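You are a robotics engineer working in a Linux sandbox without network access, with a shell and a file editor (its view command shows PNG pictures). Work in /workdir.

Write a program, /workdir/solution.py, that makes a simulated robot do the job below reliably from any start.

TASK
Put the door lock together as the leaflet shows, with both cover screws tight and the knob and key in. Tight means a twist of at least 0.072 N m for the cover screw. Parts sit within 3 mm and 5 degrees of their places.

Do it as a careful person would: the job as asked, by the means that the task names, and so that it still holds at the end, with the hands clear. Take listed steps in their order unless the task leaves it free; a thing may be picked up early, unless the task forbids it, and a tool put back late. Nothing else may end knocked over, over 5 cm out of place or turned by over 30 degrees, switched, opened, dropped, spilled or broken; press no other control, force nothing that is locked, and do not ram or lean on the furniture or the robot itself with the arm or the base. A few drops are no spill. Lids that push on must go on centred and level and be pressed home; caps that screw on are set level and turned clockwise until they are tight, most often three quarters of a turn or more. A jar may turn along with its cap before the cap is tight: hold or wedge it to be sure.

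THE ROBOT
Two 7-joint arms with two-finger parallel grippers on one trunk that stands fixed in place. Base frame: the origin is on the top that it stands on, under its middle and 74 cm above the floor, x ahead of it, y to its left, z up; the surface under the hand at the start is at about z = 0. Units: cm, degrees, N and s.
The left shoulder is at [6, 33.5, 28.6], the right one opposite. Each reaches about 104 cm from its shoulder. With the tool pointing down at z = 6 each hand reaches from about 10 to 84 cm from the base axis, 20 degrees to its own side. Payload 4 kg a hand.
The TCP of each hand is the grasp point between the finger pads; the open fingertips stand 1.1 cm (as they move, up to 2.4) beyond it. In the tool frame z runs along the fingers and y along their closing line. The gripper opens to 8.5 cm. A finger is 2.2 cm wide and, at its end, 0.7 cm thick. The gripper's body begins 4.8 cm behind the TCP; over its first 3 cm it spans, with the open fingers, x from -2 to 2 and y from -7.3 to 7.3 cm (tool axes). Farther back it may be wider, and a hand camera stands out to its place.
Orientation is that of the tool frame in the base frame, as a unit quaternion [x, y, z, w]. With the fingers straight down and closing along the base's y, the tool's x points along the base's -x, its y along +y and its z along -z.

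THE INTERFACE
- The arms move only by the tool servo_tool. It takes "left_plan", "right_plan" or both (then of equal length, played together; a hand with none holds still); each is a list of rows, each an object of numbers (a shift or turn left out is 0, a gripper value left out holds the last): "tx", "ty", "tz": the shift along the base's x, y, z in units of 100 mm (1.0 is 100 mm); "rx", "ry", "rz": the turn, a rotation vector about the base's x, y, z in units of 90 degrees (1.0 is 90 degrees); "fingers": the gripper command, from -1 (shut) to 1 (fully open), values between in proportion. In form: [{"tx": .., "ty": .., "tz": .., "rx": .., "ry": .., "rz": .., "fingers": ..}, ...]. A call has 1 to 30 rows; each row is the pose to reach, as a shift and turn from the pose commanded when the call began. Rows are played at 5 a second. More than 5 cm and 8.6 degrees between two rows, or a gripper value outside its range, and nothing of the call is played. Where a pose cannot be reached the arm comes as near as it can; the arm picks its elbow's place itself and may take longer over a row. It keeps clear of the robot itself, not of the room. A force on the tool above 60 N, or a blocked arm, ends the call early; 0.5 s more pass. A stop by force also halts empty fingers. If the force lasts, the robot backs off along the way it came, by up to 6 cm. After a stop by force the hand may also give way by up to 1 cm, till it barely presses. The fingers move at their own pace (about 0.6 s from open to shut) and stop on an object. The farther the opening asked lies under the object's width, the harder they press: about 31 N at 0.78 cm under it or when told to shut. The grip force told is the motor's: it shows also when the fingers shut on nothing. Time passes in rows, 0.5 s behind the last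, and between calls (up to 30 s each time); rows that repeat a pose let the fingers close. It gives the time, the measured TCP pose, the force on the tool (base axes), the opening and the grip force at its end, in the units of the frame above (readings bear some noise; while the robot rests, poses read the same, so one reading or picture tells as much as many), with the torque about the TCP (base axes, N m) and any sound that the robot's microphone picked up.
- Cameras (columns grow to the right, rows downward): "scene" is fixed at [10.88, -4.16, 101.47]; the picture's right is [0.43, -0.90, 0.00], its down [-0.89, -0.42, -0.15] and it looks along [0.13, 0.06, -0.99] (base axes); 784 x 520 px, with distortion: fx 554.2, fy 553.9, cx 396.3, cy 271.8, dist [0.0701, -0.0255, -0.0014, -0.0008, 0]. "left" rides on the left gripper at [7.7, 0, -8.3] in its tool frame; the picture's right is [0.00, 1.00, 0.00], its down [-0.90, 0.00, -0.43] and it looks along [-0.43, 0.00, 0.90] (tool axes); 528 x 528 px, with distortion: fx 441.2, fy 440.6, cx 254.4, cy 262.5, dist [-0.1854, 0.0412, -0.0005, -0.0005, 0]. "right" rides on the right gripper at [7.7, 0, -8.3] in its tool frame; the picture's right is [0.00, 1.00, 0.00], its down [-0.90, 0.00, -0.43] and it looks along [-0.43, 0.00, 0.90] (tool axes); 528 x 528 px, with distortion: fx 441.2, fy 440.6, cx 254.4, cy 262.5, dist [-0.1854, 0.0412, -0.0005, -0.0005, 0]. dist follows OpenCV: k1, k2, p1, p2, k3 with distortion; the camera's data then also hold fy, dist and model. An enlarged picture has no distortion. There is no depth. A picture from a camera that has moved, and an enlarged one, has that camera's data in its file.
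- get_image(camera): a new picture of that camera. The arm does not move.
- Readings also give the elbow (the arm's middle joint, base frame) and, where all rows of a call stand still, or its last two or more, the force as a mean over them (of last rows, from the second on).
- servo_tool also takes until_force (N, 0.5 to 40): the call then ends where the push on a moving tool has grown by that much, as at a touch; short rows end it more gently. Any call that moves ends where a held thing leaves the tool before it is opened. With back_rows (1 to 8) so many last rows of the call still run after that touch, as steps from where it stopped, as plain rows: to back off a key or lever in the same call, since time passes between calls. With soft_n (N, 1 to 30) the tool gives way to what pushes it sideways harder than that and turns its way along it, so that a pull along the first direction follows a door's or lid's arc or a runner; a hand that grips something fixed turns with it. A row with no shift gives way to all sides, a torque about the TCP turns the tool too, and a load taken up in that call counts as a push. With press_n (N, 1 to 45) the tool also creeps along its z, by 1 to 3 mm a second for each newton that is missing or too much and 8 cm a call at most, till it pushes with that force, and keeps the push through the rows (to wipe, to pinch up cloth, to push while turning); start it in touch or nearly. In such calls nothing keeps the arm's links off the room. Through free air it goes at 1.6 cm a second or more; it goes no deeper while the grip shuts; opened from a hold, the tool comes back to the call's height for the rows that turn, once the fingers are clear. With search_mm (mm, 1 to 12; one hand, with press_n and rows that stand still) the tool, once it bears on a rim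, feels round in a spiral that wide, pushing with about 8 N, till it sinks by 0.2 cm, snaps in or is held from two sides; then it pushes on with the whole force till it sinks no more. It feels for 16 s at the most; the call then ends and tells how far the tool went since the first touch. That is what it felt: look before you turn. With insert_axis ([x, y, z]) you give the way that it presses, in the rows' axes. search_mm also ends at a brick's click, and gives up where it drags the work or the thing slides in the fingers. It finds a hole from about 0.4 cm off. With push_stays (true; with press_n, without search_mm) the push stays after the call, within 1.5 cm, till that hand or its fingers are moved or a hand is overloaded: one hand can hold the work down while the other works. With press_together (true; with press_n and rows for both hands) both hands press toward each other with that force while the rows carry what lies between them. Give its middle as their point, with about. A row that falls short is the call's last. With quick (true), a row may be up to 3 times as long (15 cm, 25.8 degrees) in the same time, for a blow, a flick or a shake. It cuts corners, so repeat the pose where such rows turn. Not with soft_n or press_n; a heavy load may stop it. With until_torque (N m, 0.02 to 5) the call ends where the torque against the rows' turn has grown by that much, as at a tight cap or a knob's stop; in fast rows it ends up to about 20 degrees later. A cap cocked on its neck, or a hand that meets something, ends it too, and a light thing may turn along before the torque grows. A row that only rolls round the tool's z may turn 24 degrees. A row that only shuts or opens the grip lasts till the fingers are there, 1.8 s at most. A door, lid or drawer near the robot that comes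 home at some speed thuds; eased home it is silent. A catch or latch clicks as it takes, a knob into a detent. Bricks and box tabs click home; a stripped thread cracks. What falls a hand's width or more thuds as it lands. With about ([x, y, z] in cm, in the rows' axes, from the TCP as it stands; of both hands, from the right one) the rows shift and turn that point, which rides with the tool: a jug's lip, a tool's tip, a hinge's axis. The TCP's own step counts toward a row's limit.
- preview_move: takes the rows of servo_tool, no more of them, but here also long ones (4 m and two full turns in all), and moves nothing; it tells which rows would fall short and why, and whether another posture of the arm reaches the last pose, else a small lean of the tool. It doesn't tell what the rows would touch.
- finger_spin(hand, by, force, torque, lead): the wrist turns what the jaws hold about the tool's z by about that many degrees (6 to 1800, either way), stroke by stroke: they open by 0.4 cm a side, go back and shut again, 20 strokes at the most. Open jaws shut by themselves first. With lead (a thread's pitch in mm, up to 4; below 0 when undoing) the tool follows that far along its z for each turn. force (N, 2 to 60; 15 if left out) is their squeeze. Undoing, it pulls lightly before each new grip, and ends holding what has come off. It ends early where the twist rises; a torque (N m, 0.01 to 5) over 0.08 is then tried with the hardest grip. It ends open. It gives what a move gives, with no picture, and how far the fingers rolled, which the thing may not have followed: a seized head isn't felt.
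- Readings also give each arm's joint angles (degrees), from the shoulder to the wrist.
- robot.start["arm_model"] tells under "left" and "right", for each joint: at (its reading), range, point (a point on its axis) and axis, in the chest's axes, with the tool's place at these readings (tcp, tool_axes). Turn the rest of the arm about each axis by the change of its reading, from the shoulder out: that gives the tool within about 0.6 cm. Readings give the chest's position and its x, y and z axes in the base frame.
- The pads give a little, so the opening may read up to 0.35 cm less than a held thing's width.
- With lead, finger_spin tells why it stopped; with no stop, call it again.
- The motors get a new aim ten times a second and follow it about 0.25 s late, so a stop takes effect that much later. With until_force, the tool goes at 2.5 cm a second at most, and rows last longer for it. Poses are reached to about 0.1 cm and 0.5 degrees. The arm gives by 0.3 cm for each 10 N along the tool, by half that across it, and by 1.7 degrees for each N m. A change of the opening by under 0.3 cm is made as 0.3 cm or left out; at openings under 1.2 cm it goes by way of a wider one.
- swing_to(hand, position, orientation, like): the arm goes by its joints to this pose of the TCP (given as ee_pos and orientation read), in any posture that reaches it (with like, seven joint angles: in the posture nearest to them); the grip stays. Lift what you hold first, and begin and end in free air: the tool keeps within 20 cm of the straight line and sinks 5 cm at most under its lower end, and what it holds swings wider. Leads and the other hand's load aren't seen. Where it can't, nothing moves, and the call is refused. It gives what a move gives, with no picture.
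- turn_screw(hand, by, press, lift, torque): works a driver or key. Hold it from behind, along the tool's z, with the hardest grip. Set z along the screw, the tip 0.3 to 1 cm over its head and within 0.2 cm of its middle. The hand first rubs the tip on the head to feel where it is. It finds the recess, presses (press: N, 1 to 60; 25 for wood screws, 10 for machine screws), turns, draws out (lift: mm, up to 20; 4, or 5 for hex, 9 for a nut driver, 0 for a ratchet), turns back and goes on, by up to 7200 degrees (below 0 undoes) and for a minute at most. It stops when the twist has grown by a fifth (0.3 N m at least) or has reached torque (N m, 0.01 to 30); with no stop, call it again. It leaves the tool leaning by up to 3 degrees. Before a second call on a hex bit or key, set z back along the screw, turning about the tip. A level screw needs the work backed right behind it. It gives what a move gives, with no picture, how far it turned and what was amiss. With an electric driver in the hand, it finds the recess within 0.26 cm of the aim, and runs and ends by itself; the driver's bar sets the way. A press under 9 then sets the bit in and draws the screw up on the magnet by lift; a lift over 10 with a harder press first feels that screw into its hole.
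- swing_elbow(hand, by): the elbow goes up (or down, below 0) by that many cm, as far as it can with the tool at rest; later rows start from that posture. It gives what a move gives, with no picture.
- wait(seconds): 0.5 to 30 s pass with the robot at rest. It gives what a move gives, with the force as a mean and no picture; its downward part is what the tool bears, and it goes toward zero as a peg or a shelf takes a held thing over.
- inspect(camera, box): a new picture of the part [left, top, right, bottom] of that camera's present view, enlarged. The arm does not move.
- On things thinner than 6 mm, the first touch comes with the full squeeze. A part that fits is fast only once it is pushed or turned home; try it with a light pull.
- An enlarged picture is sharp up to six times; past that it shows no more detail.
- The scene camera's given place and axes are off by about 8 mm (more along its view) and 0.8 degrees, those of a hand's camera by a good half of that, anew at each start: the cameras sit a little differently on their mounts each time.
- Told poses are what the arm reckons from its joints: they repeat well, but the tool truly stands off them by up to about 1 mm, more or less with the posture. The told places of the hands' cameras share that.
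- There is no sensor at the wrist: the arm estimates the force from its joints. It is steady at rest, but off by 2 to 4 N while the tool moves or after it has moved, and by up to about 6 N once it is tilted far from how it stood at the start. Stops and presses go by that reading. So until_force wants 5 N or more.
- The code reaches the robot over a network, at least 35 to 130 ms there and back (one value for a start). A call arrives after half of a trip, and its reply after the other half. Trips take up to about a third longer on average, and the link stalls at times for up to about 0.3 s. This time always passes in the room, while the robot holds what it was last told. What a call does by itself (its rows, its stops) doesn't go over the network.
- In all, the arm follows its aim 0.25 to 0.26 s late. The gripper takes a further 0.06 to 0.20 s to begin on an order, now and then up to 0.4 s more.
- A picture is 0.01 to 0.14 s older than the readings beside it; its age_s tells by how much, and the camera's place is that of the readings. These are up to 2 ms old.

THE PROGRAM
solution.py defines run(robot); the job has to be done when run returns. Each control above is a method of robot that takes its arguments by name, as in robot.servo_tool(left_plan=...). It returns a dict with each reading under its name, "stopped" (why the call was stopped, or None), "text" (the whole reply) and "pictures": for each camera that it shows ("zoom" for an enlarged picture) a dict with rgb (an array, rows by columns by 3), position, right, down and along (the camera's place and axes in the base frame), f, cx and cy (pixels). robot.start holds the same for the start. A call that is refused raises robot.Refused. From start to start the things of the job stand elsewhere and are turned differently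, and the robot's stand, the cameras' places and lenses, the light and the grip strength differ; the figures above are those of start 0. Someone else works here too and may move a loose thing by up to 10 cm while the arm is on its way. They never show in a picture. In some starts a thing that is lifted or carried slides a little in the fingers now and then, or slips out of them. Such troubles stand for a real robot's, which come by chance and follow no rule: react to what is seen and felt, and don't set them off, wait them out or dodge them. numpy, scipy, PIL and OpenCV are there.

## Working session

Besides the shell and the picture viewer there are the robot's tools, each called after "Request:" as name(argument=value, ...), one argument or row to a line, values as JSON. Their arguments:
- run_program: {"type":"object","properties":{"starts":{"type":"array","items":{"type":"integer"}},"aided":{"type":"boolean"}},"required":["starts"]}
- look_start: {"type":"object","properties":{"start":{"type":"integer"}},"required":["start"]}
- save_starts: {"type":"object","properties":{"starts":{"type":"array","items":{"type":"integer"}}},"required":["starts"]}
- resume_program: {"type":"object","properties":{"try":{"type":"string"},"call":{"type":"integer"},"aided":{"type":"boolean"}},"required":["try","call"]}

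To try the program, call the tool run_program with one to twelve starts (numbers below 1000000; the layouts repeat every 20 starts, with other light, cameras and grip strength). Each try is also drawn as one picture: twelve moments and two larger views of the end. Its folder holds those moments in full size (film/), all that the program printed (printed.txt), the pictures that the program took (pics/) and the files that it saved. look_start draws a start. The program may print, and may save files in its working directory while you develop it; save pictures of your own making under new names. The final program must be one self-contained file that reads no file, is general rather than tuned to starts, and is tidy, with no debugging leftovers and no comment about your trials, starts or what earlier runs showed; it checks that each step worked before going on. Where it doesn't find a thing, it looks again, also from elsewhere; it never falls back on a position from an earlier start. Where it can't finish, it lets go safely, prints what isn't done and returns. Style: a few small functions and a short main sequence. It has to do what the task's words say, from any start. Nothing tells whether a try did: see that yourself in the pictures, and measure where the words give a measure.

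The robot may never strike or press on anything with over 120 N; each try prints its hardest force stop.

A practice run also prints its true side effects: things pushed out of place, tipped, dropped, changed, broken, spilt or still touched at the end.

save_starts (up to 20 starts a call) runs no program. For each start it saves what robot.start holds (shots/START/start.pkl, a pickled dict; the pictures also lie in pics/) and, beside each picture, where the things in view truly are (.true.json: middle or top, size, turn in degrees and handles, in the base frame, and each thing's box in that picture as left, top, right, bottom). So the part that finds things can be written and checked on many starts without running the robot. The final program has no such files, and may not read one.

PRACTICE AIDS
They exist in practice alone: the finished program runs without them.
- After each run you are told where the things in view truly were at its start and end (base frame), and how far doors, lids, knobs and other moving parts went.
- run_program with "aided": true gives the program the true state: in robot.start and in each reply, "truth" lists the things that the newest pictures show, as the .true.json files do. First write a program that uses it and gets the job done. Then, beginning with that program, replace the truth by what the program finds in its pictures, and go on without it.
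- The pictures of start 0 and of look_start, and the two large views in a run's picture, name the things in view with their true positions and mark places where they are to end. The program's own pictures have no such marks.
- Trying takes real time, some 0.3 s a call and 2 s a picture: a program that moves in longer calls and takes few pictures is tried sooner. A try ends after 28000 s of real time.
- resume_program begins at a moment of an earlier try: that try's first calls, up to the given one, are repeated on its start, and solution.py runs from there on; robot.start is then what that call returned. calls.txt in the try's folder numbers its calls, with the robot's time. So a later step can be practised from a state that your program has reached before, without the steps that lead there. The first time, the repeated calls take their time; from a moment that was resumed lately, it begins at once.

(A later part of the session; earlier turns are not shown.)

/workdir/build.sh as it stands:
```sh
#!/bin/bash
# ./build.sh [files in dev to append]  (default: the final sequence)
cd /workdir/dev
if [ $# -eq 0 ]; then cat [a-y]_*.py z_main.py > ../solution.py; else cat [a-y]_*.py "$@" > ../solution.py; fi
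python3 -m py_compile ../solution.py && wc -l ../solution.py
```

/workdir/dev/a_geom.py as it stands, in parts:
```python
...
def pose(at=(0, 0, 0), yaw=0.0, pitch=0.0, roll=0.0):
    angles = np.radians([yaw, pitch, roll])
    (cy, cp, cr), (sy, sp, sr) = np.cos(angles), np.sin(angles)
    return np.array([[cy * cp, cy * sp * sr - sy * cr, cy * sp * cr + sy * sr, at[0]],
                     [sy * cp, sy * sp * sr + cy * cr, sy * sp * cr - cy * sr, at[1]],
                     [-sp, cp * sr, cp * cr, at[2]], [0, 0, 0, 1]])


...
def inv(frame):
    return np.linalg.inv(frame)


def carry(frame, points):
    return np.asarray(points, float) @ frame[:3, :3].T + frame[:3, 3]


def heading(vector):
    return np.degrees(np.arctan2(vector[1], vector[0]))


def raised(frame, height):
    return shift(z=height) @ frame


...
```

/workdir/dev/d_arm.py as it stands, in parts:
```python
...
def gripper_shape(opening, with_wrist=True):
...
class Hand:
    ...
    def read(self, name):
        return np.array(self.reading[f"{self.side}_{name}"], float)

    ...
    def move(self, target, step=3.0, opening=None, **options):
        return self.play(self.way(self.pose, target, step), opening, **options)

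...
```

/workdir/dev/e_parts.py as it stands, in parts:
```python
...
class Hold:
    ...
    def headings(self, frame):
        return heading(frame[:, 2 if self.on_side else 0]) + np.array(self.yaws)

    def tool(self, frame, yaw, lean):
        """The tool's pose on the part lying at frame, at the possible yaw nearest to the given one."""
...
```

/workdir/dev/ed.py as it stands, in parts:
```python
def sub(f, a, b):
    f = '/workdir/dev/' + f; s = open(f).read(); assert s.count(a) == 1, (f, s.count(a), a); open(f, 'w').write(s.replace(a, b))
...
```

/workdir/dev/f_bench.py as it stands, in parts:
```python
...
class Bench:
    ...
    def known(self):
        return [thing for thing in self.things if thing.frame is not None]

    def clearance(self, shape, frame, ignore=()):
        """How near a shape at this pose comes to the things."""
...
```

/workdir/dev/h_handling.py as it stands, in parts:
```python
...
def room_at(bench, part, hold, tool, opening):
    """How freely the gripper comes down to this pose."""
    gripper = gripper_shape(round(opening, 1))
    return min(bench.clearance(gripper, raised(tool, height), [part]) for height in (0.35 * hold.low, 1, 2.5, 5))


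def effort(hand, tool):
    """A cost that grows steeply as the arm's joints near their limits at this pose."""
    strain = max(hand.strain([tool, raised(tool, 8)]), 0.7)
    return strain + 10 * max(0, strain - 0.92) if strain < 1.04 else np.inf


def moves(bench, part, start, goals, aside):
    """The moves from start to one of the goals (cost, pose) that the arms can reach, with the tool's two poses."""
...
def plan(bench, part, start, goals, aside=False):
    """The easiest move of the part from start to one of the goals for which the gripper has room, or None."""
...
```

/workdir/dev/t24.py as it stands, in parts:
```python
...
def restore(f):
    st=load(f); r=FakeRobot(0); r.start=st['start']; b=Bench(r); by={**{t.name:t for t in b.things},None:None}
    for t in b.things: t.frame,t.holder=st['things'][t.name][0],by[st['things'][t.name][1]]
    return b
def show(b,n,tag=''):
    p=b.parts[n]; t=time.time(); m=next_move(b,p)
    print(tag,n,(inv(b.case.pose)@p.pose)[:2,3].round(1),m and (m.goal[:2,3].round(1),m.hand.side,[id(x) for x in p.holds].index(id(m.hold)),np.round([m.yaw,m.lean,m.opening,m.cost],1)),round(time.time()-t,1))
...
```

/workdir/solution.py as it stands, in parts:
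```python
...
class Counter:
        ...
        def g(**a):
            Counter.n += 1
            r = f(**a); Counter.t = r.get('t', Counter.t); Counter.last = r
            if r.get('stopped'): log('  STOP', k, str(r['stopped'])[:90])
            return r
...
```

```bash
cd /workdir && cat dev/f_bench.py dev/g_finding.py dev/h_handling.py
```

```text
# ---------------------------------------------------------------- the workbench

HIGH = 32.0
FAR_ENOUGH = 2.0


class Unfinished(Exception):
    """A step of the job could not be done."""


class Bench:
    """The two hands and what is known of the things on the table."""

    def __init__(self, robot):
        self.hands = [Hand(robot, "left"), Hand(robot, "right")]
        self.parts = lock_parts()
        self.case, self.board = Thing("case", case_shape()), Thing("board", board_shape())
        stand = Thing("stand", stand_shape())
        stand.pose = np.eye(4)
        self.things = [self.case, self.board, stand, *self.parts.values()]
        self.landmark = self.case

    def lay_out(self, case_pose):
        """Notes where the case lies, and with it the board and the holders on it."""
        self.case.pose = case_pose
        self.board.holder, self.board.frame = self.case, np.eye(4)
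        for part in self.parts.values():
            part.holder, part.frame = self.case, part.home

    def known(self):
        return [thing for thing in self.things if thing.frame is not None]

    def clearance(self, shape, frame, ignore=()):
        """How near a shape at this pose comes to the things."""
        gap, middle = FAR_ENOUGH, carry(frame, shape.middle)
        for thing in self.known():
            if thing not in ignore and norm(thing.middle - middle) < thing.shape.radius + shape.radius + gap:
                between = inv(thing.pose) @ frame
                gap = min(thing.shape.distance(carry(between, shape.skin), gap),
                          shape.distance(carry(inv(between), thing.shape.skin), gap))
        return gap

    def route(self, hand, end):
        """The poses up, across and down to the end, no higher than what stands in the way asks for."""
        start, load = hand.pose, hand.load
        movers = [(gripper_shape(round(hand.opening, 1)), np.eye(4))] + ([(load.shape, load.frame)] if load else [])
        for height in np.arange(min(start[2, 3], end[2, 3]), 50, 1.0):
            up, over = (raised(tool, max(0, height - tool[2, 3])) for tool in (start, end))
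            across = [up] + hand.way(up, over)
            if all(self.clearance(shape, tool @ frame, [load]) > 1.2 for tool in across for shape, frame in movers):
                break
        return hand.way(start, up) + across + [over] + hand.way(over, end)

    def travel(self, hand, target, opening=None):
        """Takes a hand to the target: by its joints and high up if it is empty and the way is long."""
        if not hand.load and np.abs(hand.read("joint angles") - hand.posture(target)).max() > 40:
            if hand.pose[2, 3] < HIGH - 1:
                hand.move(raised(hand.pose, HIGH - hand.pose[2, 3]))
            hand.swing(raised(target, max(0, HIGH - target[2, 3])))
        return hand.play(self.route(hand, target), opening)

    def park(self, hand):
        """Takes a hand to its own side of the table."""
        rest = pose((42, 45 * hand.sign, HIGH), 135 * hand.sign) @ DOWN
        if not hand.is_at(rest):
            self.travel(hand, rest)

    def work_with(self, hand):
        """Parks the other hand. Each arm reckons the places on the table a little differently."""
        self.park(self.hands[hand is self.hands[0]])
        if hand.case_pose is not None:
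            self.case.pose = hand.case_pose

    def screens(self, hand):
        """What may stand in the way of the hand's camera."""
        fingers = gripper_shape(round(hand.opening, 1), with_wrist=False)
        return [(thing.shape, thing.pose, thing.fringe) for thing in self.known()] + [(fingers, hand.pose, 0.03)]

    def look(self, hand, points=None, margin=0.5):
        """A view from the hand, enlarged around the points if there are any."""
        return View(hand.picture(points, margin), hand.mount, self.screens(hand))


# ---------------------------------------------------------------- finding things

LOOKOUTS = [(33, 8), (33, 33), (33, -8), (44, -20), (33, -33), (44, 20), (24, 20), (24, -20), (44, 44), (44, -44)]
CALIBRATION_VIEWS = [(-100, 30, 24), (-80, -15, 22), (0, 5, 26), (80, -15, 22), (100, 30, 21)]
LEVEL = (0.3, 0.3, 0.3, 1, 1, 2)
LOOSE = (0.3, 0.3, 0.5, 5, 5, 4)
AT_REST = (0.3, 0.3, 0.08, 0.1, 0.1, 4)
LYING = (0.3, 0.3, 0.005, 0.1, 0.1, 4)
DRIFT = (0.2, 0.2, 0.1, 0.05, 0.05, 0.4)
STANDING = (0.08, 0.08, 0.4, 2, 2, 0.1)
GLIMPSED, SEEN, CLEARLY_SEEN = 0.53, 0.62, 0.72


def go_above(bench, x, y):
    """Takes the nearer hand's camera high above this place and returns the hand."""
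    hand = bench.hands[int(y < 0)]
    bench.work_with(hand)
    bench.travel(hand, hand.aiming_at(np.array([x, y, 0]), HIGH + 11, 90 * hand.sign, 25.5))
    return hand


def find_case(bench):
    shape = bench.case.shape
    for x, y in LOOKOUTS:
        view = bench.look(go_above(bench, x, y))
        for _, guess in search(shape, view, pose((x, y, BOARD_TOP)), 22, range(0, 360, 3), 0.25, 2):
            found, share = locate(shape, view, [raised(guess, z) for z in (-0.8, 0, 0.8)], 1, [-1.5, 0, 1.5], LEVEL)
            if share > 0.6:
                return bench.lay_out(pose(found[:3, 3], heading(found[:, 0])))
    raise Unfinished("the lock case was not found")


def calibrate(bench, hand):
    """Finds how the camera sits on the hand, and where the case lies, from several views of the case."""
    bench.work_with(hand)
    case, corners, sights = bench.case, level(rectangle(-5, 5, -7, 7), 1.5), []
    for turn, pitch, distance in CALIBRATION_VIEWS:
        yaw = heading(case.middle - hand.shoulder) + 180 + hand.sign * turn
        hand.play(bench.route(hand, hand.aiming_at(case.middle, distance, yaw, pitch)))
        view = View(hand.picture(), hand.mount)
        found, share = locate(case.shape, view, [raised(case.pose, z) for z in np.linspace(-1.6, 1.6, 9)], 2.5,
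                              [-1, 0, 1], LEVEL)
        if share > 0.6:
            sights.append((view.told, carry(inv(view.camera) @ found, corners)))
    if len(sights) < 4:
        raise Unfinished("the case was not seen well enough")

    def misfit(values):
        lying = carry(case.pose @ pose(values[6:9], values[9]), corners)
        return np.ravel([carry(told @ motion(values[:6]), seen) - lying for told, seen in sights])

    values = least_squares(misfit, np.zeros(10)).x
    hand.mount = motion(values[:6])
    case.pose = hand.case_pose = case.pose @ pose(values[6:9], values[9])


def register(bench, hand):
    """Measures anew where the lock lies for this hand in its present posture."""
    if norm((hand.pose - bench.case.pose)[:2, 3]) > 13:
        return
    landmark, view = bench.landmark, bench.look(hand)
    found, share = best_fit([refine(landmark.shape, view, landmark.pose, DRIFT, 0.12),
                             locate(landmark.shape, view, [landmark.pose], 0.5, [0], DRIFT)])
    if share > 0.55:
        bench.case.pose = hand.case_pose = found @ inv(landmark.pose) @ bench.case.pose


def recognise(bench, part, view, guess, slack, span):
    """The part's pose within slack and a span of turns from the guess, and how well the picture bears it out."""
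    def at_rest(frame):
        return refine(part.shape, view, part.rested(frame, bench.case.pose[2, 3]), AT_REST)

    if part.tiny and not on_its_side(guess):
        return best_fit(refine(part.shape, view, raised(guess, z), STANDING, 0.15) for z in (0, 0.2, 0.4, 0.6))
    (score, near), = search(part.shape, view, guess, slack, part.turns(guess, 0.08, span), 0.08, 1,
                            colour_scores if part.tiny else edge_scores)
    if part.tiny:
        (_, near), = search(part.shape, view, near, 0.4, range(-6, 7, 3), 0.03)
        found, share = refine(part.shape, view, near, LYING, 0.08)
        return found, max(share - 0.1, (share + score) / 2)
    resting, leaning = at_rest(near), refine(part.shape, view, near, LOOSE)
    if part.flat and max(resting[1], leaning[1]) < CLEARLY_SEEN:
        leaning = rock(part.shape, view, leaning, LOOSE)
    if part.flat:
        resting = best_fit([resting, at_rest(leaning[0])])
    return resting if resting[1] > leaning[1] - (0.1 if part.flat else 0.25) else leaning


def examine(bench, hand, part, guess, slack, enough=SEEN):
    """Takes a close look for the part within slack of the guess: its pose, or None, and how clearly it was seen."""
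    view = bench.look(hand, carry(guess, part.shape.skin), slack)
    fit = recognise(bench, part, view, guess, slack, 16)
    if fit[1] < CLEARLY_SEEN or not part.flat:
        turned = recognise(bench, part, view, guess, slack + 0.5, 360)
        fit = turned if turned[1] > fit[1] + 0.05 else fit
    return fit if fit[1] > enough and has_room(bench, part, fit[0]) else (None, 0.0)


def has_room(bench, part, frame):
    """Whether the part could lie there: in its seat or holder, or else without being inside something."""
    if any(norm((bench.case.pose @ place - frame)[:3, 3]) < 0.7 for place in (part.seat, part.home)
           if place is not None):
        return True
    return (bench.clearance(part.shape, frame, [part, bench.board]) > -0.4
            and bench.clearance(part.shape, frame, [part]) > -0.6)


def candidates(bench, part, view, radius):
    """Likely poses of a part within radius of the place under the camera, the best first."""
    cell, found = min(0.2, 0.1 + 0.02 * part.shape.radius), []
    over_an_edge = [pose((0, 0, -1), roll=12), pose((0, 0, 1.2), roll=-15)] if part.name == "dead bolt" else []
    for rest in [*part.rests, *over_an_edge]:
        tiles = 3 if np.ptp(carry(rest, part.shape.skin)[:, 2]) > 1.2 * part.shape.radius else 1
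        for tile in itertools.product((2 * np.arange(tiles) + 1 - tiles) * radius / tiles, repeat=2):
            offset = view.camera[:2, 3] + tile - carry(rest, part.shape.middle)[:2]
            found += search(part.shape, view, shift(*offset, bench.case.pose[2, 3]) @ rest, radius / tiles,
                            part.turns(rest, cell), cell, 12 // tiles ** 2 + 1, colour_scores if part.tiny else edge_scores)
    if part.home is not None and norm((bench.case.pose @ part.home - view.camera)[:2, 3]) < radius:
        found.append((1.0, bench.case.pose @ part.home))
    return [frame for score, frame in sorted(found, key=lambda fit: -fit[0]) if score > (0.55 if part.tiny else 0.15)
            and len(view.unscreened(carry(frame, [part.shape.middle]), part.shape))]


def survey(bench, parts, lookouts=LOOKOUTS):
    """Looks over the table from one place after another till these parts are found."""
    for x, y in lookouts:
        missing = [part for part in parts if part.frame is None]
        if not missing:
            return
        hand = go_above(bench, x, y)
        picture = hand.picture()
        for part in missing:
            sighting = (None, 0.0)
            for guess in candidates(bench, part, View(picture, hand.mount, bench.screens(hand)), 24)[:4]:
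                if sighting[1] < CLEARLY_SEEN:
                    sighting = best_fit([sighting, examine(bench, hand, part, guess, 0.8)])
            part.pose = sighting[0]


# ---------------------------------------------------------------- choosing a grip

RIGHTING_LEANS = (50, 56)
ROOM_TO_GRIP, ROOM_TO_LET_GO = 1.6, 0.45


@dataclasses.dataclass
class Move:
    """A way to take a part and bring it to a goal (case frame)."""
    cost: float
    hand: Hand
    hold: Hold
    yaw: float
    lean: float
    goal: np.ndarray = None
    opening: float = FULL_OPENING

    def tool(self, frame):
        return self.hold.tool(frame, self.yaw, self.lean)


def room_at(bench, part, hold, tool, opening):
    """How freely the gripper comes down to this pose."""
    gripper = gripper_shape(round(opening, 1))
    return min(bench.clearance(gripper, raised(tool, height), [part]) for height in (0.35 * hold.low, 1, 2.5, 5))


def effort(hand, tool):
    """A cost that grows steeply as the arm's joints near their limits at this pose."""
    strain = max(hand.strain([tool, raised(tool, 8)]), 0.7)
    return strain + 10 * max(0, strain - 0.92) if strain < 1.04 else np.inf


def moves(bench, part, start, goals, aside):
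    """The moves from start to one of the goals (cost, pose) that the arms can reach, with the tool's two poses."""
    for hold, hand in itertools.product(part.holds, bench.hands):
        if hold.on_side != on_its_side(start) or hold.rough and not aside:
            continue
        leans = RIGHTING_LEANS if tilt_of(start) > tilt_of(goals[0][1]) + 40 else hold.leans
        for yaw, lean in itertools.product(hold.headings(start), leans):
            taking = hold.tool(start, yaw, lean)
            least = effort(hand, taking)
            fixed = (abs(lean - leans[0]) / 80 + norm(start[:3, 3] - hand.shoulder) / 300
                     + 0.3 * (hold.rough + hold.low) + hold.misses)
            for onward, goal in goals if least < np.inf else []:
                setting = bench.case.pose @ goal @ inv(start) @ taking
                cost = (max(least, effort(hand, setting)) + norm((setting @ hand.eye - bench.case.pose)[:2, 3]) / 50
                        + abs(hand.posture(taking)[6] - hand.posture(setting)[6]) / 1500)
                if cost < np.inf:
                    yield Move(fixed + cost + onward, hand, hold, yaw, lean, goal), taking, setting


def plan(bench, part, start, goals, aside=False):
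    """The easiest move of the part from start to one of the goals for which the gripper has room, or None."""
    options = sorted(moves(bench, part, start, goals, aside), key=lambda option: option[0].cost)
    for penalty, extra, margin in ((0, ROOM_TO_GRIP, 0.3), (0.3, 0.9, 0.2), (0.6, 0.9, 0.05), (1, 0.6, -0.05)):
        cramped = set()
        for move, taking, setting in options:
            width = move.hold.width
            if id(taking) in cramped or room_at(bench, part, move.hold, taking, width + extra) < margin:
                cramped.add(id(taking))
            elif room_at(bench, part, move.hold, setting, width + ROOM_TO_LET_GO) > min(margin, 0.05):
                return dataclasses.replace(move, cost=move.cost + penalty, opening=width + extra)
    return None


def free_places(bench, part, rest):
    """Poses (case frame) in which the part could be laid, in this rest, on the open side of the board."""
    places = [pose((x, y, 0), yaw) @ shift(*-carry(rest, part.shape.middle)[:2]) @ rest
              for x, y, yaw in itertools.product((-4, 4), (14, 22), range(0, 360, 45))]
    return [place for place in places
            if bench.clearance(part.shape, bench.case.pose @ place, [part, bench.board]) > 1.5]


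def next_move(bench, part):
    """The part's next move: to its seat, or else to a place that allows a better grip. None if there is none."""
    goals = [(0, goal) for goal in part.goals()]
    direct = plan(bench, part, part.pose, goals)
    if direct and direct.hold.misses < 2:
        return direct
    present = min(part.rests, key=lambda rest: norm(rest[2, :3] - part.pose[2, :3]))
    for rest in (part.rests[0], present):
        onward = [(plan(bench, part, bench.case.pose @ place, goals, rest is not part.rests[0]), place)
                  for place in free_places(bench, part, rest)]
        goals = [(move.cost, place) for move, place in onward if move] or goals
        if detour := plan(bench, part, part.pose, goals, aside=True):
            return detour
    return direct
```

```bash
cd /workdir && cat dev/i_moves.py dev/j_steps.py dev/z_main.py dev/exp11.py
```

```text
# ---------------------------------------------------------------- picking and placing

HELD = (0.15, 0.06, 0.04, 1, 2, 1.5)
SLIPPED = (0.3, 0.1, 0.3, 6, 8, 3)


def reach_down(hand, grip, beyond):
    """Lowers the open fingers to the grip, or up to beyond it, and tells whether they got there."""
    for _ in range(2):
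        hand.creep([raised(grip, -beyond)])
        if hand.pose[2, 3] < grip[2, 3] + 0.2:
            return True
    return False


def pick(bench, part, move):
    """Takes hold of the part and tells whether that worked."""
    hand, hold, grip = move.hand, move.hold, move.tool(part.pose)
    clear = part.skin[:, 2].max() - carry(grip, gripper_shape(round(move.opening, 1)).skin)[:, 2].min() + 0.8
    bench.travel(hand, raised(grip, clear + 5), move.opening)
    for slack in (2.0, 0.5):
        before = part.middle
        part.pose, _ = examine(bench, hand, part, part.pose, slack, GLIMPSED)
        if part.frame is None or norm(part.middle - before) > 1.2:
            return False
        grip = move.tool(part.pose)
        hand.move(raised(grip, clear), step=1.5)
    if reach_down(hand, grip, 0.3 * hold.low):
        hand.set_opening(0)
        if hold.fits(hand.opening):
            hand.load, hand.hold = part, hold
            part.hand_to(hand)
            part.frame = shift(y=-carry(part.frame, hold.pinch)[1]) @ part.frame
            return True
    hold.misses += 1
    let_go(bench, hand, move.opening, clear)
    return False


def let_go(bench, hand, opening, rise):
    if hand.load:
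        hand.load.hand_to(bench.case)
        hand.load = None
    hand.set_opening(opening)
    hand.move(raised(hand.pose, rise), step=1.0)


def measure(bench, hand):
    """Measures the lock and the held part from the same place."""
    part = hand.load
    register(bench, hand)
    view = bench.look(hand, part.skin, 0.8)
    pivot = hand.pose @ shift(*carry(part.frame, hand.hold.pinch))
    freedom = np.array([1, 1, 1, 1, 1, 1 if part.period == 360 else 0.05])
    found, share = best_fit(refine(part.shape, view, part.pose, HELD * freedom, reach, pivot) for reach in (0.12, 0.3))
    if share < 0.7:
        rolls = (-12, 0, 12) if part.period == 360 else [0]
        slides = itertools.product((-0.3, 0, 0.3), [0], (0, 0.4), rolls, (-10, 0, 10), [0])
        slid = best_fit(refine(part.shape, view, pivot @ motion(slide) @ inv(pivot) @ found, SLIPPED * freedom, 0.3,
                               pivot) for slide in slides)
        found, share = slid if slid[1] > share + 0.15 else (found, share)
    if share > 0.4:
        part.pose = found


def tool_for(bench, hand, goal, *offset):
    """The tool's pose that has its load at this offset from a goal."""
    return bench.case.pose @ shift(*offset) @ goal @ inv(hand.load.frame)


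def best_goal(bench, hand, goals):
    """The goal to which the hand brings its load most easily."""
    def cost(goal):
        tool = tool_for(bench, hand, goal)
        room = room_at(bench, hand.load, hand.hold, tool, hand.opening + ROOM_TO_LET_GO)
        return effort(hand, tool) + norm(as_six(inv(hand.pose) @ tool)[3:]) / 600 - 3 * min(room, 0.3)

    return min(goals, key=cost)


def line_up(bench, hand, goal, x, y, height):
    """Brings the load by sight to this offset from the goal."""
    for _ in range(3):
        bench.travel(hand, tool_for(bench, hand, goal, x, y, height + 1.5))
        measure(bench, hand)
        if hand.is_at(tool_for(bench, hand, goal, x, y, height + 1.5)):
            break
    hand.move(tool_for(bench, hand, goal, x, y, height), step=0.5)
    measure(bench, hand)
    hand.move(tool_for(bench, hand, goal, x, y, height), step=0.5)


def is_at(bench, part, goal):
    """Whether the part is at this pose (case frame)."""
    goal = bench.case.pose @ goal
    off, axes = part.middle - carry(goal, part.shape.middle), (goal - part.pose)[:3, 0 if part.period == 360 else 2:3]
    return norm(off[:2]) < part.play[0] and abs(off[2]) < part.play[1] and np.degrees(norm(axes.T).max()) < 3.5


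def height_over(bench, hand, goal):
    return (hand.pose - tool_for(bench, hand, goal))[2, 3]


def tap_around(bench, hand, goal, radius):
    """Taps the load down at spots around the goal till it goes in."""
    centre = np.zeros(2)
    for tap in [centre, *circle(0, 0, radius, 7)[[0, 3, 6, 2, 5, 1, 4]]]:
        height, spot = height_over(bench, hand, goal), centre + tap
        if height < 0.08:
            break
        hand.creep([tool_for(bench, hand, goal, *spot, height + 0.3)], force=10)
        hand.creep([tool_for(bench, hand, goal, *spot, -0.15)])
        if height_over(bench, hand, goal) < height - 0.15:
            centre = spot


def lower(bench, hand, goal, radius):
    """Lowers the load to the goal, and searches within radius for the way in where it meets something."""
    hand.creep([tool_for(bench, hand, goal, *offset) for offset in [*hand.load.way_in, (0, 0, -0.1)]])
    if not hand.load.hides_lock:
        return tap_around(bench, hand, goal, radius)
    for _ in range(3):
        if height_over(bench, hand, goal) > 0.03:
            hand.feel_in()


def set_down(bench, hand, goal):
    """Lays the held part on the board."""
    bench.travel(hand, tool_for(bench, hand, goal, 0, 0, 1.5))
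    hand.creep([tool_for(bench, hand, goal, 0, 0, -0.05)])
    for hold in hand.load.holds:
        hold.misses = 0
    let_go(bench, hand, hand.opening + ROOM_TO_GRIP, 6)


def place(bench, hand, goals):
    """Brings the held part to one of the goals and lets go."""
    part = hand.load
    goal, (x, y, lowest) = best_goal(bench, hand, goals), [*part.way_in, (0, 0, 0)][0]
    entry = next((height for height in np.arange(lowest + 0.3, 9, 0.1)
                  if bench.clearance(part.shape, bench.case.pose @ shift(x, y, height) @ goal, [part]) > 0.2), 9)
    for radius in (0.12, 0.18, 0.09, 0.15, 0.24):
        line_up(bench, hand, goal, x, y, entry)
        lower(bench, hand, goal, radius)
        measure(bench, hand)
        if is_at(bench, part, goal) and height_over(bench, hand, goal) < (0.1 if part.hides_lock else 0.25):
            let_go(bench, hand, hand.hold.width + ROOM_TO_LET_GO, entry + 4)
            part.pose = part.rested(part.pose, bench.case.pose[2, 3])
            return
        hand.move(raised(hand.pose, entry - height_over(bench, hand, goal)), step=0.5)
    raise Unfinished(f"the {part.name} does not go in")


# ---------------------------------------------------------------- the steps of the job

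SCREW_LENGTH, DRIVEN_TIP = 2.2, 2.9


def take(bench, part):
    """Finds the part and picks it up; returns the move that it is picked up for."""
    lookouts = LOOKOUTS
    for attempt in range(7):
        survey(bench, [part], lookouts)
        if part.frame is None:
            raise Unfinished(f"the {part.name} was not found")
        lookouts = [part.middle[:2] + circle(0, 0, 4, 7)[attempt], *LOOKOUTS[attempt:], *LOOKOUTS[:attempt]]
        if not (move := next_move(bench, part)):
            part.frame = None
            continue
        bench.work_with(move.hand)
        if part.hides_lock:
            bench.travel(move.hand, raised(bench.case.pose @ move.goal @ inv(part.pose) @ move.tool(part.pose), 5))
            register(bench, move.hand)
        if pick(bench, part, move):
            return move
    raise Unfinished(f"the {part.name} could not be picked up")


def find_fallen(bench, hand):
    """Looks for the part that has left the hand, first where it fell."""
    part = hand.load
    x, y, _ = part.middle
    let_go(bench, hand, hand.hold.width + ROOM_TO_GRIP, 2)
    part.frame = None
    survey(bench, [part], [(x, y)])


def find_square(bench, hand):
    """Measures, over the bare board, how the square spindle of the held knob is turned."""
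    knob, spindle = hand.load, spindle_shape()
    for x, y in ((0, 14), (-4, 20), (4, 12)):
        goal = best_goal(bench, hand, [pose((x, y, 4), yaw) for yaw in range(0, 360, 30)])
        bench.travel(hand, tool_for(bench, hand, goal))
        measure(bench, hand)
        view = View(hand.picture(carry(knob.pose, spindle.skin), 0.6), hand.mount)
        found, share = best_fit(locate(spindle, view, [knob.pose], 0.6, range(turn, turn + 15, 3), LYING)
                                for turn in range(0, 90, 15))
        if share > 0.55:
            knob.pose = knob.pose @ pose(yaw=heading((inv(knob.pose) @ found)[:, 0]))
            return


def lies_in_seat(bench, hand, part):
    """Looks whether the part lies where it was let go; if it does not seem to, looks again from above."""
    expected = part.frame
    for second_look in (False, True):
        if second_look:
            bench.travel(hand, hand.aiming_at(carry(bench.case.pose @ expected, part.shape.middle), 21,
                                              yaw_and_lean(hand.pose)[0], 10), FULL_OPENING)
        register(bench, hand)
        part.pose, _ = examine(bench, hand, part, bench.case.pose @ expected, 0.5)
        if part.frame is not None and is_at(bench, part, part.seat):
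            return True
    return False


def fit(bench, part):
    """Brings a part to its seat, by way of a new grip if need be, and sees that it lies there."""
    for _ in range(8):
        move = take(bench, part)
        try:
            if norm((move.goal - part.seat)[:2, 3]) > 1:
                set_down(bench, move.hand, move.goal)
                continue
            if part.name == "knob":
                find_square(bench, move.hand)
            place(bench, move.hand, part.goals())
        except Dropped:
            find_fallen(bench, move.hand)
            continue
        if lies_in_seat(bench, move.hand, part):
            return
    raise Unfinished(f"the {part.name} could not be fitted")


def tighten(bench, hand, screw):
    """Runs a screw down with the driver in the hand, till the clutch lets go with the head on the cover."""
    head = best_goal(bench, hand, [screw.seat @ pose((0, 0, SCREW_LENGTH), yaw) for yaw in range(0, 360, 20)])
    for _ in range(4):
        line_up(bench, hand, head, 0, 0, 0.6)
        tight = hand.run_driver()
        measure(bench, hand)
        down = (inv(bench.case.pose) @ hand.load.pose)[2, 3] < DRIVEN_TIP
        hand.move(raised(hand.pose, 2.5), step=1.0)
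        if tight and down:
            return
    raise Unfinished(f"{screw.name} is not tight")


def drive_screws(bench):
    """Takes the driver, tightens both screws and puts it back where it stood."""
    driver = bench.parts["driver"]
    hand = take(bench, driver).hand
    stood = driver.pose
    for name in ("screw 1", "screw 2"):
        tighten(bench, hand, bench.parts[name])
    place(bench, hand, [inv(bench.case.pose) @ raised(stood, driver.drop)])


def look_around(bench):
    find_case(bench)
    for hand in bench.hands:
        calibrate(bench, hand)
    bench.parts["knob"].frame = None
    survey(bench, bench.parts.values())


def put_cover_on(bench):
    fit(bench, bench.parts["cover"])
    bench.landmark = bench.parts["cover"]


def job(bench):
    """The steps in the leaflet's order: what is to be done, and the function that does it."""
    def fitting(*names):
        return [(name, functools.partial(fit, bench, bench.parts[name])) for name in names]

    return [("finding the parts", functools.partial(look_around, bench)),
            *fitting("dead bolt", "lever 1", "lever 2", "lever 3", "follower", "latch"),
            ("cover", functools.partial(put_cover_on, bench)), *fitting("screw 1", "screw 2"),
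            ("tightening", functools.partial(drive_screws, bench)), *fitting("knob", "key")]


def withdraw(bench):
    """Lays down what a hand still holds, and takes both hands away from the work."""
    for hand in bench.hands:
        with contextlib.suppress(Dropped):
            if hand.load:
                hand.creep([raised(hand.pose, bench.case.pose[2, 3] - hand.load.skin[:, 2].min() - BOARD_TOP)])
        if hand.load:
            let_go(bench, hand, hand.opening + ROOM_TO_GRIP, 5)
    for hand in bench.hands:
        bench.park(hand)


def run(robot):
    bench = Bench(robot)
    steps = job(bench)
    try:
        while steps:
            steps[0][1]()
            del steps[0]
        print("The lock is put together.")
    except (Unfinished, Dropped, robot.Refused) as trouble:
        print(f"Stopped: {trouble}. Not done: {', '.join(name for name, _ in steps)}.")
    withdraw(bench)

def run(robot):
    b, done = begin(robot)
    steps = [(n.replace(' ', ''), f) for n, f in job(b)]
    if done: steps = steps[[n for n, _ in steps].index(done) + 1:]
    try:
        for n, f in steps:
            f(); save(b, n)
        print('all done')
    except (Unfinished, Dropped) as e:
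        print('unfinished', n, repr(e)); log('unfinished', n, repr(e)); return
    for h in b.hands: b.park(h)
```

```bash
cd /workdir && cat dev/debug.py; cat dev/t24.py; cat sm.py; cat vf.py; cat resume.txt
```

```text
import pickle, time, os, sys, traceback
np.set_printoptions(suppress=True, linewidth=200)
LOG = open('log.txt','a', buffering=1)
class Counter:
    n = 0; t = 0
    def __init__(s, r): s._r = r; s.start = r.start; s.Refused = r.Refused
    def __getattr__(s, k):
        f = getattr(s._r, k)
        def g(**a):
            Counter.n += 1
            try: r = f(**a)
            except s.Refused as e: log('  REFUSED', k, str(e)[:150]); raise
            Counter.t = r.get('t', Counter.t); Counter.last = r
            if r.get('stopped'): log('  STOP', k, str(r['stopped'])[:90])
            return r
        return g
def log(*a): print(f'[{Counter.n}]', *a, file=LOG)
def six(F): return ' '.join(f'{v:.2f}' for v in as_six(F)[:3]) + ' | ' + ' '.join(f'{v:.1f}' for v in as_six(F)[3:])
def dump(name, v, **more):
    pickle.dump(dict(mount=v.mount, pic=v.picture, **more), open(name+'.pkl','wb'))
def _wrap(owner, name, after):
    old = owner[name] if isinstance(owner, dict) else getattr(owner, name)
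    def new(*a, **k):
        r = old(*a, **k); after(r, *a, **k); return r
    if isinstance(owner, dict): owner[name] = new
    else: setattr(owner, name, new)
def _moved(h, T, what):
    e = as_six(inv(T)@h.pose); d = int(np.abs(h.read('joint angles')-h.posture(h.pose)).max())
    if norm(e[:3]) > .25 or norm(e[3:]) > 1 or d > 45: log(what, h.side[0], np.round(T[:3,3],1), 'err %.2f %.1f'%(norm(e[:3]),norm(e[3:])), h.read('joint angles').round().astype(int), 'drift', d)
G = globals(); B = [None]; FITS = []
_wrap(Bench, 'travel', lambda r, b, h, T, *a, **k: _moved(h, T, 'travel'))
def _refined(r, shape, view, frame, *a, **k): FITS.append((shape, [view], frame, r))
_wrap(G, 'refine', _refined)
def _keep(tag):
    if not os.path.isdir('fits'): os.mkdir('fits')
    names = {id(t.shape): t.name for t in B[0].things}; by = {}
    for shape, views, start, (F, s) in FITS:
        for v in views:
            d = by.setdefault(id(v), dict(mount=v.mount, pic=v.picture, fits=[], screens=[(names.get(id(a), 'fingers'), p, m) for a, p, m in v.screens], opening=[h.opening for h in B[0].hands], case=B[0].case.pose, w=min(B[0].hands, key=lambda h: norm(h.pose[:3, 3] - v.told[:3, 3])).opening))
            d['fits'].append((names.get(id(shape)), start, F, s))
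    for i, d in enumerate(by.values()):
        pic = dict(d['pic']); pic['png'] = cv2.imencode('.png', pic.pop('rgb'))[1]; d['pic'] = pic
        pickle.dump(d, open(f'fits/{Counter.n:03d}_{tag}{i}.pkl', 'wb'))
    S = [s for *_, (F, s) in FITS]; FITS.clear()
    return ' '.join(f'{s:.2f}' for s in S) if len(S) < 3 else f'{S[0]:.2f} ({len(S)}: {max(S):.2f}) {S[-1]:.2f}'
def _examined(r, b, h, part, guess, *a):
    FITS[:] = [f for f in FITS if f[0] is part.shape]; sh = _keep('ex'); r, q = r
    log('examine', part.name, h.side[0], sh, six(inv(b.case.pose) @ (guess if r is None else r)), 'NO' if r is None else '%.2f' % q)
_wrap(G, 'examine', _examined)
_old_measure = measure
def measure(b, h, *a, **k):
    FITS.clear(); c0, f0 = b.case.pose, h.load.frame; part = h.load
    r = _old_measure(b, h, *a, **k)
    log('measure', _keep('me'), 'hand', six(inv(f0) @ part.frame), ' off', six(inv(b.case.pose @ part.seat) @ part.pose), 'w %.2f' % h.opening)
    return r
_wrap(G, 'next_move', lambda r, b, part: log('PLAN', part.name, six(inv(b.case.pose) @ part.pose), '->', *((r.goal[:2, 3].round(1), r.hand.side, 'hold', [id(x) for x in part.holds].index(id(r.hold)), np.round([r.yaw, r.lean, r.opening, r.cost], 1)) if r else ['NONE'])))
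_wrap(G, 'pick', lambda r, b, part, *a: log('pick', r, 'w', [round(h.opening, 2) for h in b.hands]))
_old_open = Hand.set_opening
def _open(h, w):
    _old_open(h, w)
    if w == 0: log('shut', h.opening, h.read('grasp_force'))
Hand.set_opening = _open
_old_creep = Hand.creep
def _creep(h, T, *a, **k):
    s = h.pose; r = _old_creep(h, T, *a, **k); d = B[0].case.pose[:3, :3].T @ (h.pose - T[-1])[:3, 3]
    log('creep %.2f' % (s - T[-1])[2, 3], r, 'left', d.round(2), 'F', h.read('ft_force')); return r
Hand.creep = _creep
_old_feel = Hand.feel_in
def _feel(h):
    s = h.pose; _old_feel(h); log('feel went', (h.pose - s)[:3, 3].round(2), 'F', h.read('ft_force'))
Hand.feel_in = _feel
_wrap(Hand, 'run_driver', lambda r, h: log('driver', r, h.reading['stopped'], h.reading.get('heard')))
_old_fallen = find_fallen
def find_fallen(b, h):
    log('DROPPED', h.load.name, six(inv(b.case.pose) @ h.load.pose), 'w', h.opening, h.reading.get('heard')); return _old_fallen(b, h)
_old_register = register
def register(b, h):
    FITS.clear(); c0 = b.case.pose; r = _old_register(b, h); log(' reg', _keep('rg'), six(inv(c0) @ b.case.pose)); return r
def save(b, tag):
    st = dict(n=Counter.n, start=START[0], mounts=[(h.mount, h.case_pose) for h in b.hands], landmark=b.landmark.name, loads=[h.load and h.load.name for h in b.hands],
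              things={t.name: (t.frame, getattr(t.holder, 'name', getattr(t.holder, 'side', None))) for t in b.things}, reading={k: v for k, v in Counter.last.items() if k != 'pictures'})
    pickle.dump(st, open(f'state_{tag}.pkl', 'wb')); log('=====', tag, 't', Counter.t); FITS.clear()
START = [None]
def begin(robot):
    """A bench, from the saved state named in /workdir/resume.txt when this is a resumed try."""
    r = Counter(robot); name = open('/workdir/resume.txt').read().strip() if robot.start['t'] > 0 else None
    if not name:
        START[0] = robot.start; B[0] = Bench(r); return B[0], None
    st = pickle.load(open(name, 'rb')); r.start = START[0] = st['start']; b = B[0] = Bench(r); Counter.n = st['n']; Counter.last = st['reading']
    by = {**{t.name: t for t in b.things}, **{h.side: h for h in b.hands}, None: None}
    for h, m, l in zip(b.hands, st['mounts'], st['loads']): (h.mount, h.case_pose), h.load, h.reading = m, by[l], {**st['reading'], **robot.start}
    for t in b.things: t.frame, t.holder = st['things'][t.name][0], by[st['things'][t.name][1]]
    b.landmark = by[st['landmark']]
    return b, name.split('state_')[1][:-4]
exec(open('/workdir/dev/t10.py').read().split("if __name__")[0])
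def restore(f):
    st=load(f); r=FakeRobot(0); r.start=st['start']; b=Bench(r); by={**{t.name:t for t in b.things},None:None}
    for t in b.things: t.frame,t.holder=st['things'][t.name][0],by[st['things'][t.name][1]]
    return b
def show(b,n,tag=''):
    p=b.parts[n]; t=time.time(); m=next_move(b,p)
    print(tag,n,(inv(b.case.pose)@p.pose)[:2,3].round(1),m and (m.goal[:2,3].round(1),m.hand.side,[id(x) for x in p.holds].index(id(m.hold)),np.round([m.yaw,m.lean,m.opening,m.cost],1)),round(time.time()-t,1))
if __name__=='__main__':
    b=restore('runs/030_start2/state_cover.pkl'); show(b,'screw 1'); show(b,'screw 2')
    b=restore('runs/030_start5/state_screw1.pkl'); show(b,'screw 2')
    b=restore('runs/030_start7/state_follower.pkl'); show(b,'latch')
    b=restore('runs/030_start4/state_findingtheparts.pkl'); show(b,'dead bolt'); b.parts['dead bolt'].frame=pose((-16.58,6.75,-1.05),125); show(b,'dead bolt')
    for n in list(b.parts)[1:]: show(b,n); b.parts[n].frame=b.parts[n].seat
"""python3 sm.py runs/NNN_*: one line a run: per step the calls, picks (failed), creeps stopped, low shares, drops"""
import sys,re
for r in sys.argv[1:]:
    out=[]; n0=0; c=dict(p=0,f=0,s=0,l=0,D=0,N=0,F=0,T=0)
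    for l in open(r+'/log.txt'):
        m=re.match(r'\[(\d+)\] +(.*)',l)
        if not m: continue
        n,t=int(m[1]),m[2]
        if t.startswith('pick True'): c['p']+=1
        if t.startswith('pick False'): c['f']+=1
        if t.startswith('creep') and 'False' in t: c['s']+=1
        if t.startswith('measure') and '(' in t and float(re.search(r': ([\d.]+)\)',t)[1])<.6: c['l']+=1
        if t.startswith('DROPPED'): c['D']+=1
        if t.startswith('examine') and t.endswith('NO'): c['N']+=1
        if t.startswith('STOP') and 'was asked' not in t and 'twist' not in t and 'left the tool' not in t: c['F']+=1
        if t.startswith('travel') and float(t.split('err ')[1].split()[0])>.5: c['T']+=1
        if t.startswith(('=====','unfinished')):
            w=t.split(); f=''.join(f'{k}{v}' for k,v in c.items() if v and (k,v)!=('p',1))
            out.append(('' if t[0]=='=' else 'FAIL ')+w[1][:3]+(w[1][-1] if w[1][-1].isdigit() else '')+(':'+f if f else '')); c=dict.fromkeys(c,0)
    print(r.split('/')[-1],n,' '.join(out))
"""python3 vf.py cols width [-n] [-a] files...: best fits drawn on the saved views -> tmp/m.png"""
exec(open('/workdir/dev/devlib.py').read())
from mont import montage
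SH={**{n:p.shape for n,p in lock_parts().items()},'case':case_shape(),'board':board_shape(),'stand':stand_shape()}
def loadfit(f,shading=None):
    d=load(f); pic=d['pic']; pic['rgb']=cv2.imdecode(pic['png'],1); side=0 if d.get('side','')=='left' else 1
    w=d.get('w') or min(d['opening'])
    scr=[(gripper_shape(round(w,1),False) if n=='fingers' else SH[n],p,m) for n,p,m in d['screens']]
    tiny=any(n and 'screw' in n for n,*_ in d['fits'])
    return View(pic,d['mount'],scr),d
if __name__=='__main__':
    ims=[]; a=sys.argv[3:]
    for f in [x for x in a if x[0]!='-']:
        v,d=loadfit(f); best={}
        for n,st,F,s in d['fits']:
            if n and s>best.get(n,(0,-1))[1]: best[n]=(F,s)
        im=overlay(v,[] if '-n' in a else [(SH[n],F) for n,(F,s) in best.items()],2)
        cv2.putText(im,f.split('/')[-1][:-4]+' '+' '.join(f'{s:.2f}' for F,s in best.values()),(5,40),0,1.3,(0,255,255),3); ims.append(im)
    montage(ims,'tmp/m.png',int(sys.argv[1]),int(sys.argv[2]))
/workdir/runs/030_start8/state_latch.pkl
```

```bash
cd /workdir && cat dev/t10.py; cat > dev/t25.py <<'E'
exec(open('/workdir/dev/t24.py').read().split("if __name__")[0])
b=restore('runs/030_start2/state_cover.pkl')
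p=b.parts['screw 1']
for xy,yaw in (((0,18),0),((0,18),90),((0,18),180),((0,18),270),((12,16),45)):
    p.frame=pose((*xy,0),yaw)@p.rests[0]
    show(b,'screw 1')
    goals=[(0,g) for g in p.goals()]
    opts=sorted(moves(b,p,p.pose,goals,False),key=lambda o:o[0].cost)
    print(len(opts))
    for m,t,s in opts[:3]:
        print('  ',m.hand.side,round(m.cost,2),m.yaw,m.lean,room_at(b,p,m.hold,t,.9+1.6),room_at(b,p,m.hold,t,.9+.9),room_at(b,p,m.hold,s,.9+.45))
E
./build.sh debug.py exp11.py; python3 dev/t25.py
```

```text
exec(open('/workdir/dev/devlib.py').read())
import time
def layout(k):
    T=truths(k); b=Bench(FakeRobot(k)); key=[t for t in T if t['name']=='door key'][0]['centre']
    b.lay_out(shift(round(key[0]-13.7),round((key[1]-4)*2)/2,1)); n=1
    for t in T:
        nm={'dead bolt':'dead bolt','spring latch':'latch','latch follower':'follower','door knob':'knob','cover screw':'screw'}.get(t['name'])
        if not nm: continue
        if nm=='screw': nm=f'screw {n}'; n+=1
        p=b.parts[nm]; R=pose(yaw=t['yaw']+90)@p.rests[0]; c=np.array(t['centre'])
        p.pose=shift(*(c-carry(R,p.shape.middle)))@R
        if nm!='dead bolt': p.pose=p.rested(p.pose,1.0)
        elif t['tilt']>2: p.pose=raised(p.pose,.5)
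    return b
if __name__=='__main__':
  for k in range(20):
    b=layout(k); o=[]; t=time.time()
    for p in b.parts.values():
        if p.frame is None: continue
        try:
            h,yaw,lean,w=plan(b,p,p.seats()); T=p.grip(p.pose,yaw,lean)
            o.append(f"{p.name[:2]}:{h.side[0]}{lean or ''}{'!' if w<p.width+1 else ''}/{effort(h,T):.2f}".replace('/0.70','').replace('/0.','/'))
        except Unfinished: o.append(p.name[:3]+':NONE')
        p.frame=p.seat
    print(k,' '.join(o),round(time.time()-t))
1602 ../solution.pyTraceback (most recent call last):
  File "/workdir/dev/t25.py", line 1, in <module>
    exec(open('/workdir/dev/t24.py').read().split("if __name__")[0])
    ~~~~^^^^^^^^^^^^^^^^^^^^^^^^^^^^^^^^^^^^^^^^^^^^^^^^^^^^^^^^^^^^
  File "<string>", line 1
    exec(open('/workdir/dev/t10.py').read().split("
                                                  ^
SyntaxError: unterminated string literal (detected at line 1)
```

```bash
cd /workdir && sed -i "1s/.*/exec(open('\/workdir\/dev\/t24.py').read().rsplit(\"if __name__\",1)[0])/" dev/t25.py; python3 dev/t25.py
```

```text
 screw 1 [-0. 18.] None 65.9
0
 screw 1 [-0. 18.] (array([ 5.1, 22. ]), 'right', 0, array([269.7, -20. ,   1.5,   5.6])) 17.6
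0
 screw 1 [-0. 18.] (array([0. , 4.5]), 'right', 0, array([179.7,  50. ,   2.5,   1.9])) 0.1
31
   right 1.87 179.6578688449189 50 0.4015466321319767 0.3827538084932809 0.06841907097734445
   right 1.88 179.6578688449189 50 0.4015466321319767 0.3827538084932809 0.06305002893746003
   right 1.9 179.6578688449189 50 0.4015466321319767 0.3827538084932809 0.05185765037601575
 screw 1 [-0. 18.] None 63.4
0
 screw 1 [12. 16.] (array([ 5.1, 22. ]), 'left', 2, array([294.7, -10. ,   3.8,   4.7])) 4.3
31
   left 2.26 44.657923357944995 50 -0.010935323157168941 -0.08412365961221147 0.464955553063644
   left 2.27 44.657923357944995 50 -0.010935323157168941 -0.08412365961221147 0.0695014554761717
   left 2.28 44.657923357944995 50 -0.010935323157168941 -0.08412365961221147 0.46512930290493193
```

```bash
cd /workdir && cat > dev/t25.py <<'E'
exec(open('/workdir/dev/t24.py').read().rsplit("if __name__",1)[0])
b=restore('runs/030_start2/state_cover.pkl')
for t in b.known(): print(t.name,(inv(b.case.pose)@t.pose)[:3,3].round(1), round(heading((inv(b.case.pose)@t.pose)[:,2])))
p=b.parts['screw 1']
p.frame=pose((0,18,0),0)@p.rests[0]
for hold in p.holds:
  for lean in (0,10,-10,20):
    yaw=hold.headings(p.pose)[0]
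    t=hold.tool(p.pose,yaw,lean); g=gripper_shape(round(hold.width+1.6,1))
    print(yaw,lean,carry(t,g.skin)[:,2].min()-b.case.pose[2,3],room_at(b,p,hold,t,hold.width+1.6),[round(effort(h,t),2) for h in b.hands])
E
python3 dev/t25.py
```

```text
case [0. 0. 0.] 24
board [0. 0. 0.] 24
stand [-33.9   1.3  -1. ] -156
dead bolt [-2.3 -0.   0.4] 110
lever 1 [-2.4 -0.   0.9] 120
lever 2 [-2.4 -0.   1.2] 66
lever 3 [-2.4  0.   1.5] 4
follower [ 2.4 -2.7  0.1] 116
latch [ 2.4 -1.8  0.2] -81
cover [-0.  -0.   2.4] -177
screw 1 [ 12.8 -10.5   0.2] 1
screw 2 [12.  16.   0.2] 90
knob [ 2.7 15.7 -0.1] 76
key [13.7  4.   0.2] 24
driver [ 13.  -25.    0.6] 24
-0.34115417452738184 0 0.06275969113322066 -1.6319296616569245 [np.float64(1.53), np.float64(0.78)]
-0.34115417452738184 10 0.06222487543382771 -1.6791777201585076 [np.float64(2.23), np.float64(0.83)]
-0.34115417452738184 -10 0.06222487543382771 -1.5991266744800114 [np.float64(1.62), np.float64(0.71)]
-0.34115417452738184 20 0.06063667844004561 -1.6763307124313551 [inf, np.float64(0.87)]
24.658845825472618 0 0.0839673006038284 -1.699767923757641 [np.float64(0.81), np.float64(1.12)]
24.658845825472618 10 0.08311029366333766 -1.6392710372685722 [np.float64(1.06), np.float64(1.49)]
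24.658845825472618 -10 0.08311029366333722 -1.7265565862411028 [np.float64(0.86), np.float64(0.89)]
24.658845825472618 20 0.08056531256408528 -1.6067141846606638 [np.float64(1.7), np.float64(1.67)]
69.65884582547262 0 0.14664183505453066 -1.5380944065662483 [np.float64(0.76), inf]
69.65884582547262 10 0.14469369203332016 -1.541532556232088 [np.float64(0.78), inf]
69.65884582547262 -10 0.14469369203332016 -1.5523277340579664 [np.float64(0.73), inf]
69.65884582547262 20 0.13890845630958015 -1.5423836365129677 [np.float64(0.91), inf]
```

```bash
cd /workdir && cat > /tmp/e.py <<'E'
exec(open('/workdir/dev/ed.py').read())
sub('h_handling.py','''        goals = [(move.cost, place) for move, place in onward if move] or goals
        if detour := plan(bench, part, part.pose, goals, aside=True):
            return detour
''','''        places = [(move.cost, place) for move, place in onward if move]
        if places and (detour := plan(bench, part, part.pose, places, aside=True)):
            return detour
        goals = places or goals
''')
sub('h_handling.py','''              for x, y, yaw in itertools.product((-4, 4), (14, 22), range(0, 360, 45))]
    return [place for place in places
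            if bench.clearance(part.shape, bench.case.pose @ place, [part, bench.board]) > 1.5]
''','''              for (x, y), yaw in itertools.product(SPARE_SPOTS, range(0, 360, 45))]
    return [place for place in places
            if bench.clearance(part.shape, bench.case.pose @ place, [part, bench.board]) > 1.5
            and bench.clearance(part.shape, raised(bench.case.pose @ place, 0.4), [part]) > 0.3]
''')
sub('h_handling.py','''RIGHTING_LEANS = (50, 56)
''','''SPARE_SPOTS = [(-6, 14), (2, 14), (-6, 23), (1, 23), (11, 23)]
RIGHTING_LEANS = (50, 56)
''')
E
cat dev/ed.py; python3 /tmp/e.py; ./build.sh debug.py exp11.py; python3 dev/t24.py
```

```text
def sub(f, a, b):
    f = '/workdir/dev/' + f; s = open(f).read(); assert s.count(a) == 1, (f, s.count(a), a); open(f, 'w').write(s.replace(a, b))
def cut(f, a, b, new):
    f = '/workdir/dev/' + f; s = open(f).read(); i = s.index(a); j = s.index(b, i + 1) if b else len(s); open(f, 'w').write(s[:i] + new + s[j:])
1605 ../solution.py
 screw 1 [ 12.8 -10.5] (array([10.2, 22.2]), 'left', 0, array([0.3, 0. , 2.5, 4.4])) 5.6
 screw 2 [12. 16.] (array([10.2, 22.2]), 'left', 0, array([89.3,  0. ,  2.5,  4.3])) 5.5
 screw 2 [ 15.6 -15.7] (array([-7.1, 23. ]), 'right', 1, array([-103.8,  -10. ,    2.1,    4.5])) 16.5
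 latch [ 5.4 15.3] (array([ 2.4, -2. ]), 'left', 0, array([37.8, 10. ,  1.6,  1.9])) 2.0
 dead bolt [-12.1  10.1] (array([-2.4,  0. ]), 'left', 0, array([214.4, -30. ,   4.2,   1.3])) 0.2
 dead bolt [-16.6   6.7] (array([ 1. , 27.1]), 'left', 0, array([394.8, -30. ,   3.5,   3.2])) 7.1
 lever 1 [ 4.4 31. ] (array([-2.4,  0. ]), 'left', 0, array([89.8,  0. ,  3.8,  1.2])) 0.1
 lever 2 [-1.8 31. ] (array([-2.4,  0. ]), 'right', 0, array([269.8,   0. ,   3.8,   1.2])) 0.1
 lever 3 [-8. 31.] (array([-2.4,  0. ]), 'right', 0, array([269.8,   0. ,   3.8,   1.2])) 0.1
 follower [ 6.5 38.2] (array([ 2.4, -2.7]), 'right', 0, array([274.3,   0. ,   3.4,   1.2])) 0.2
 latch [11.3 20.4] (array([ 2.4, -2. ]), 'left', 0, array([80.5,  0. ,  1.6,  1.3])) 0.9
 cover [ -6.  -19.5] (array([0., 0.]), 'left', 0, array([41.4, 10. ,  4.2,  1.2])) 0.1
 screw 1 [ 16.1 -10.2] (array([11.8, 22.2]), 'right', 2, array([137.4,   0. ,   3.8,   3.8])) 7.8
 screw 2 [  6.5 -25.2] (array([-7.1, 23. ]), 'left', 2, array([ -4.6, -30. ,   3.1,   5.2])) 10.0
 knob [13.6 -4.6] (array([ 2.4, -2.7]), 'right', 0, array([ 91.8, -10. ,   6.4,   1.2])) 1.7
 key [13.7  4. ] (array([0.3, 1.8]), 'left', 0, array([179.8,   0. ,   2. ,   1.1])) 0.1
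 driver [ 13. -25.] (array([ 13., -25.]), 'right', 0, array([179.8,   0. ,   5.8,   1.5])) 0.1
```

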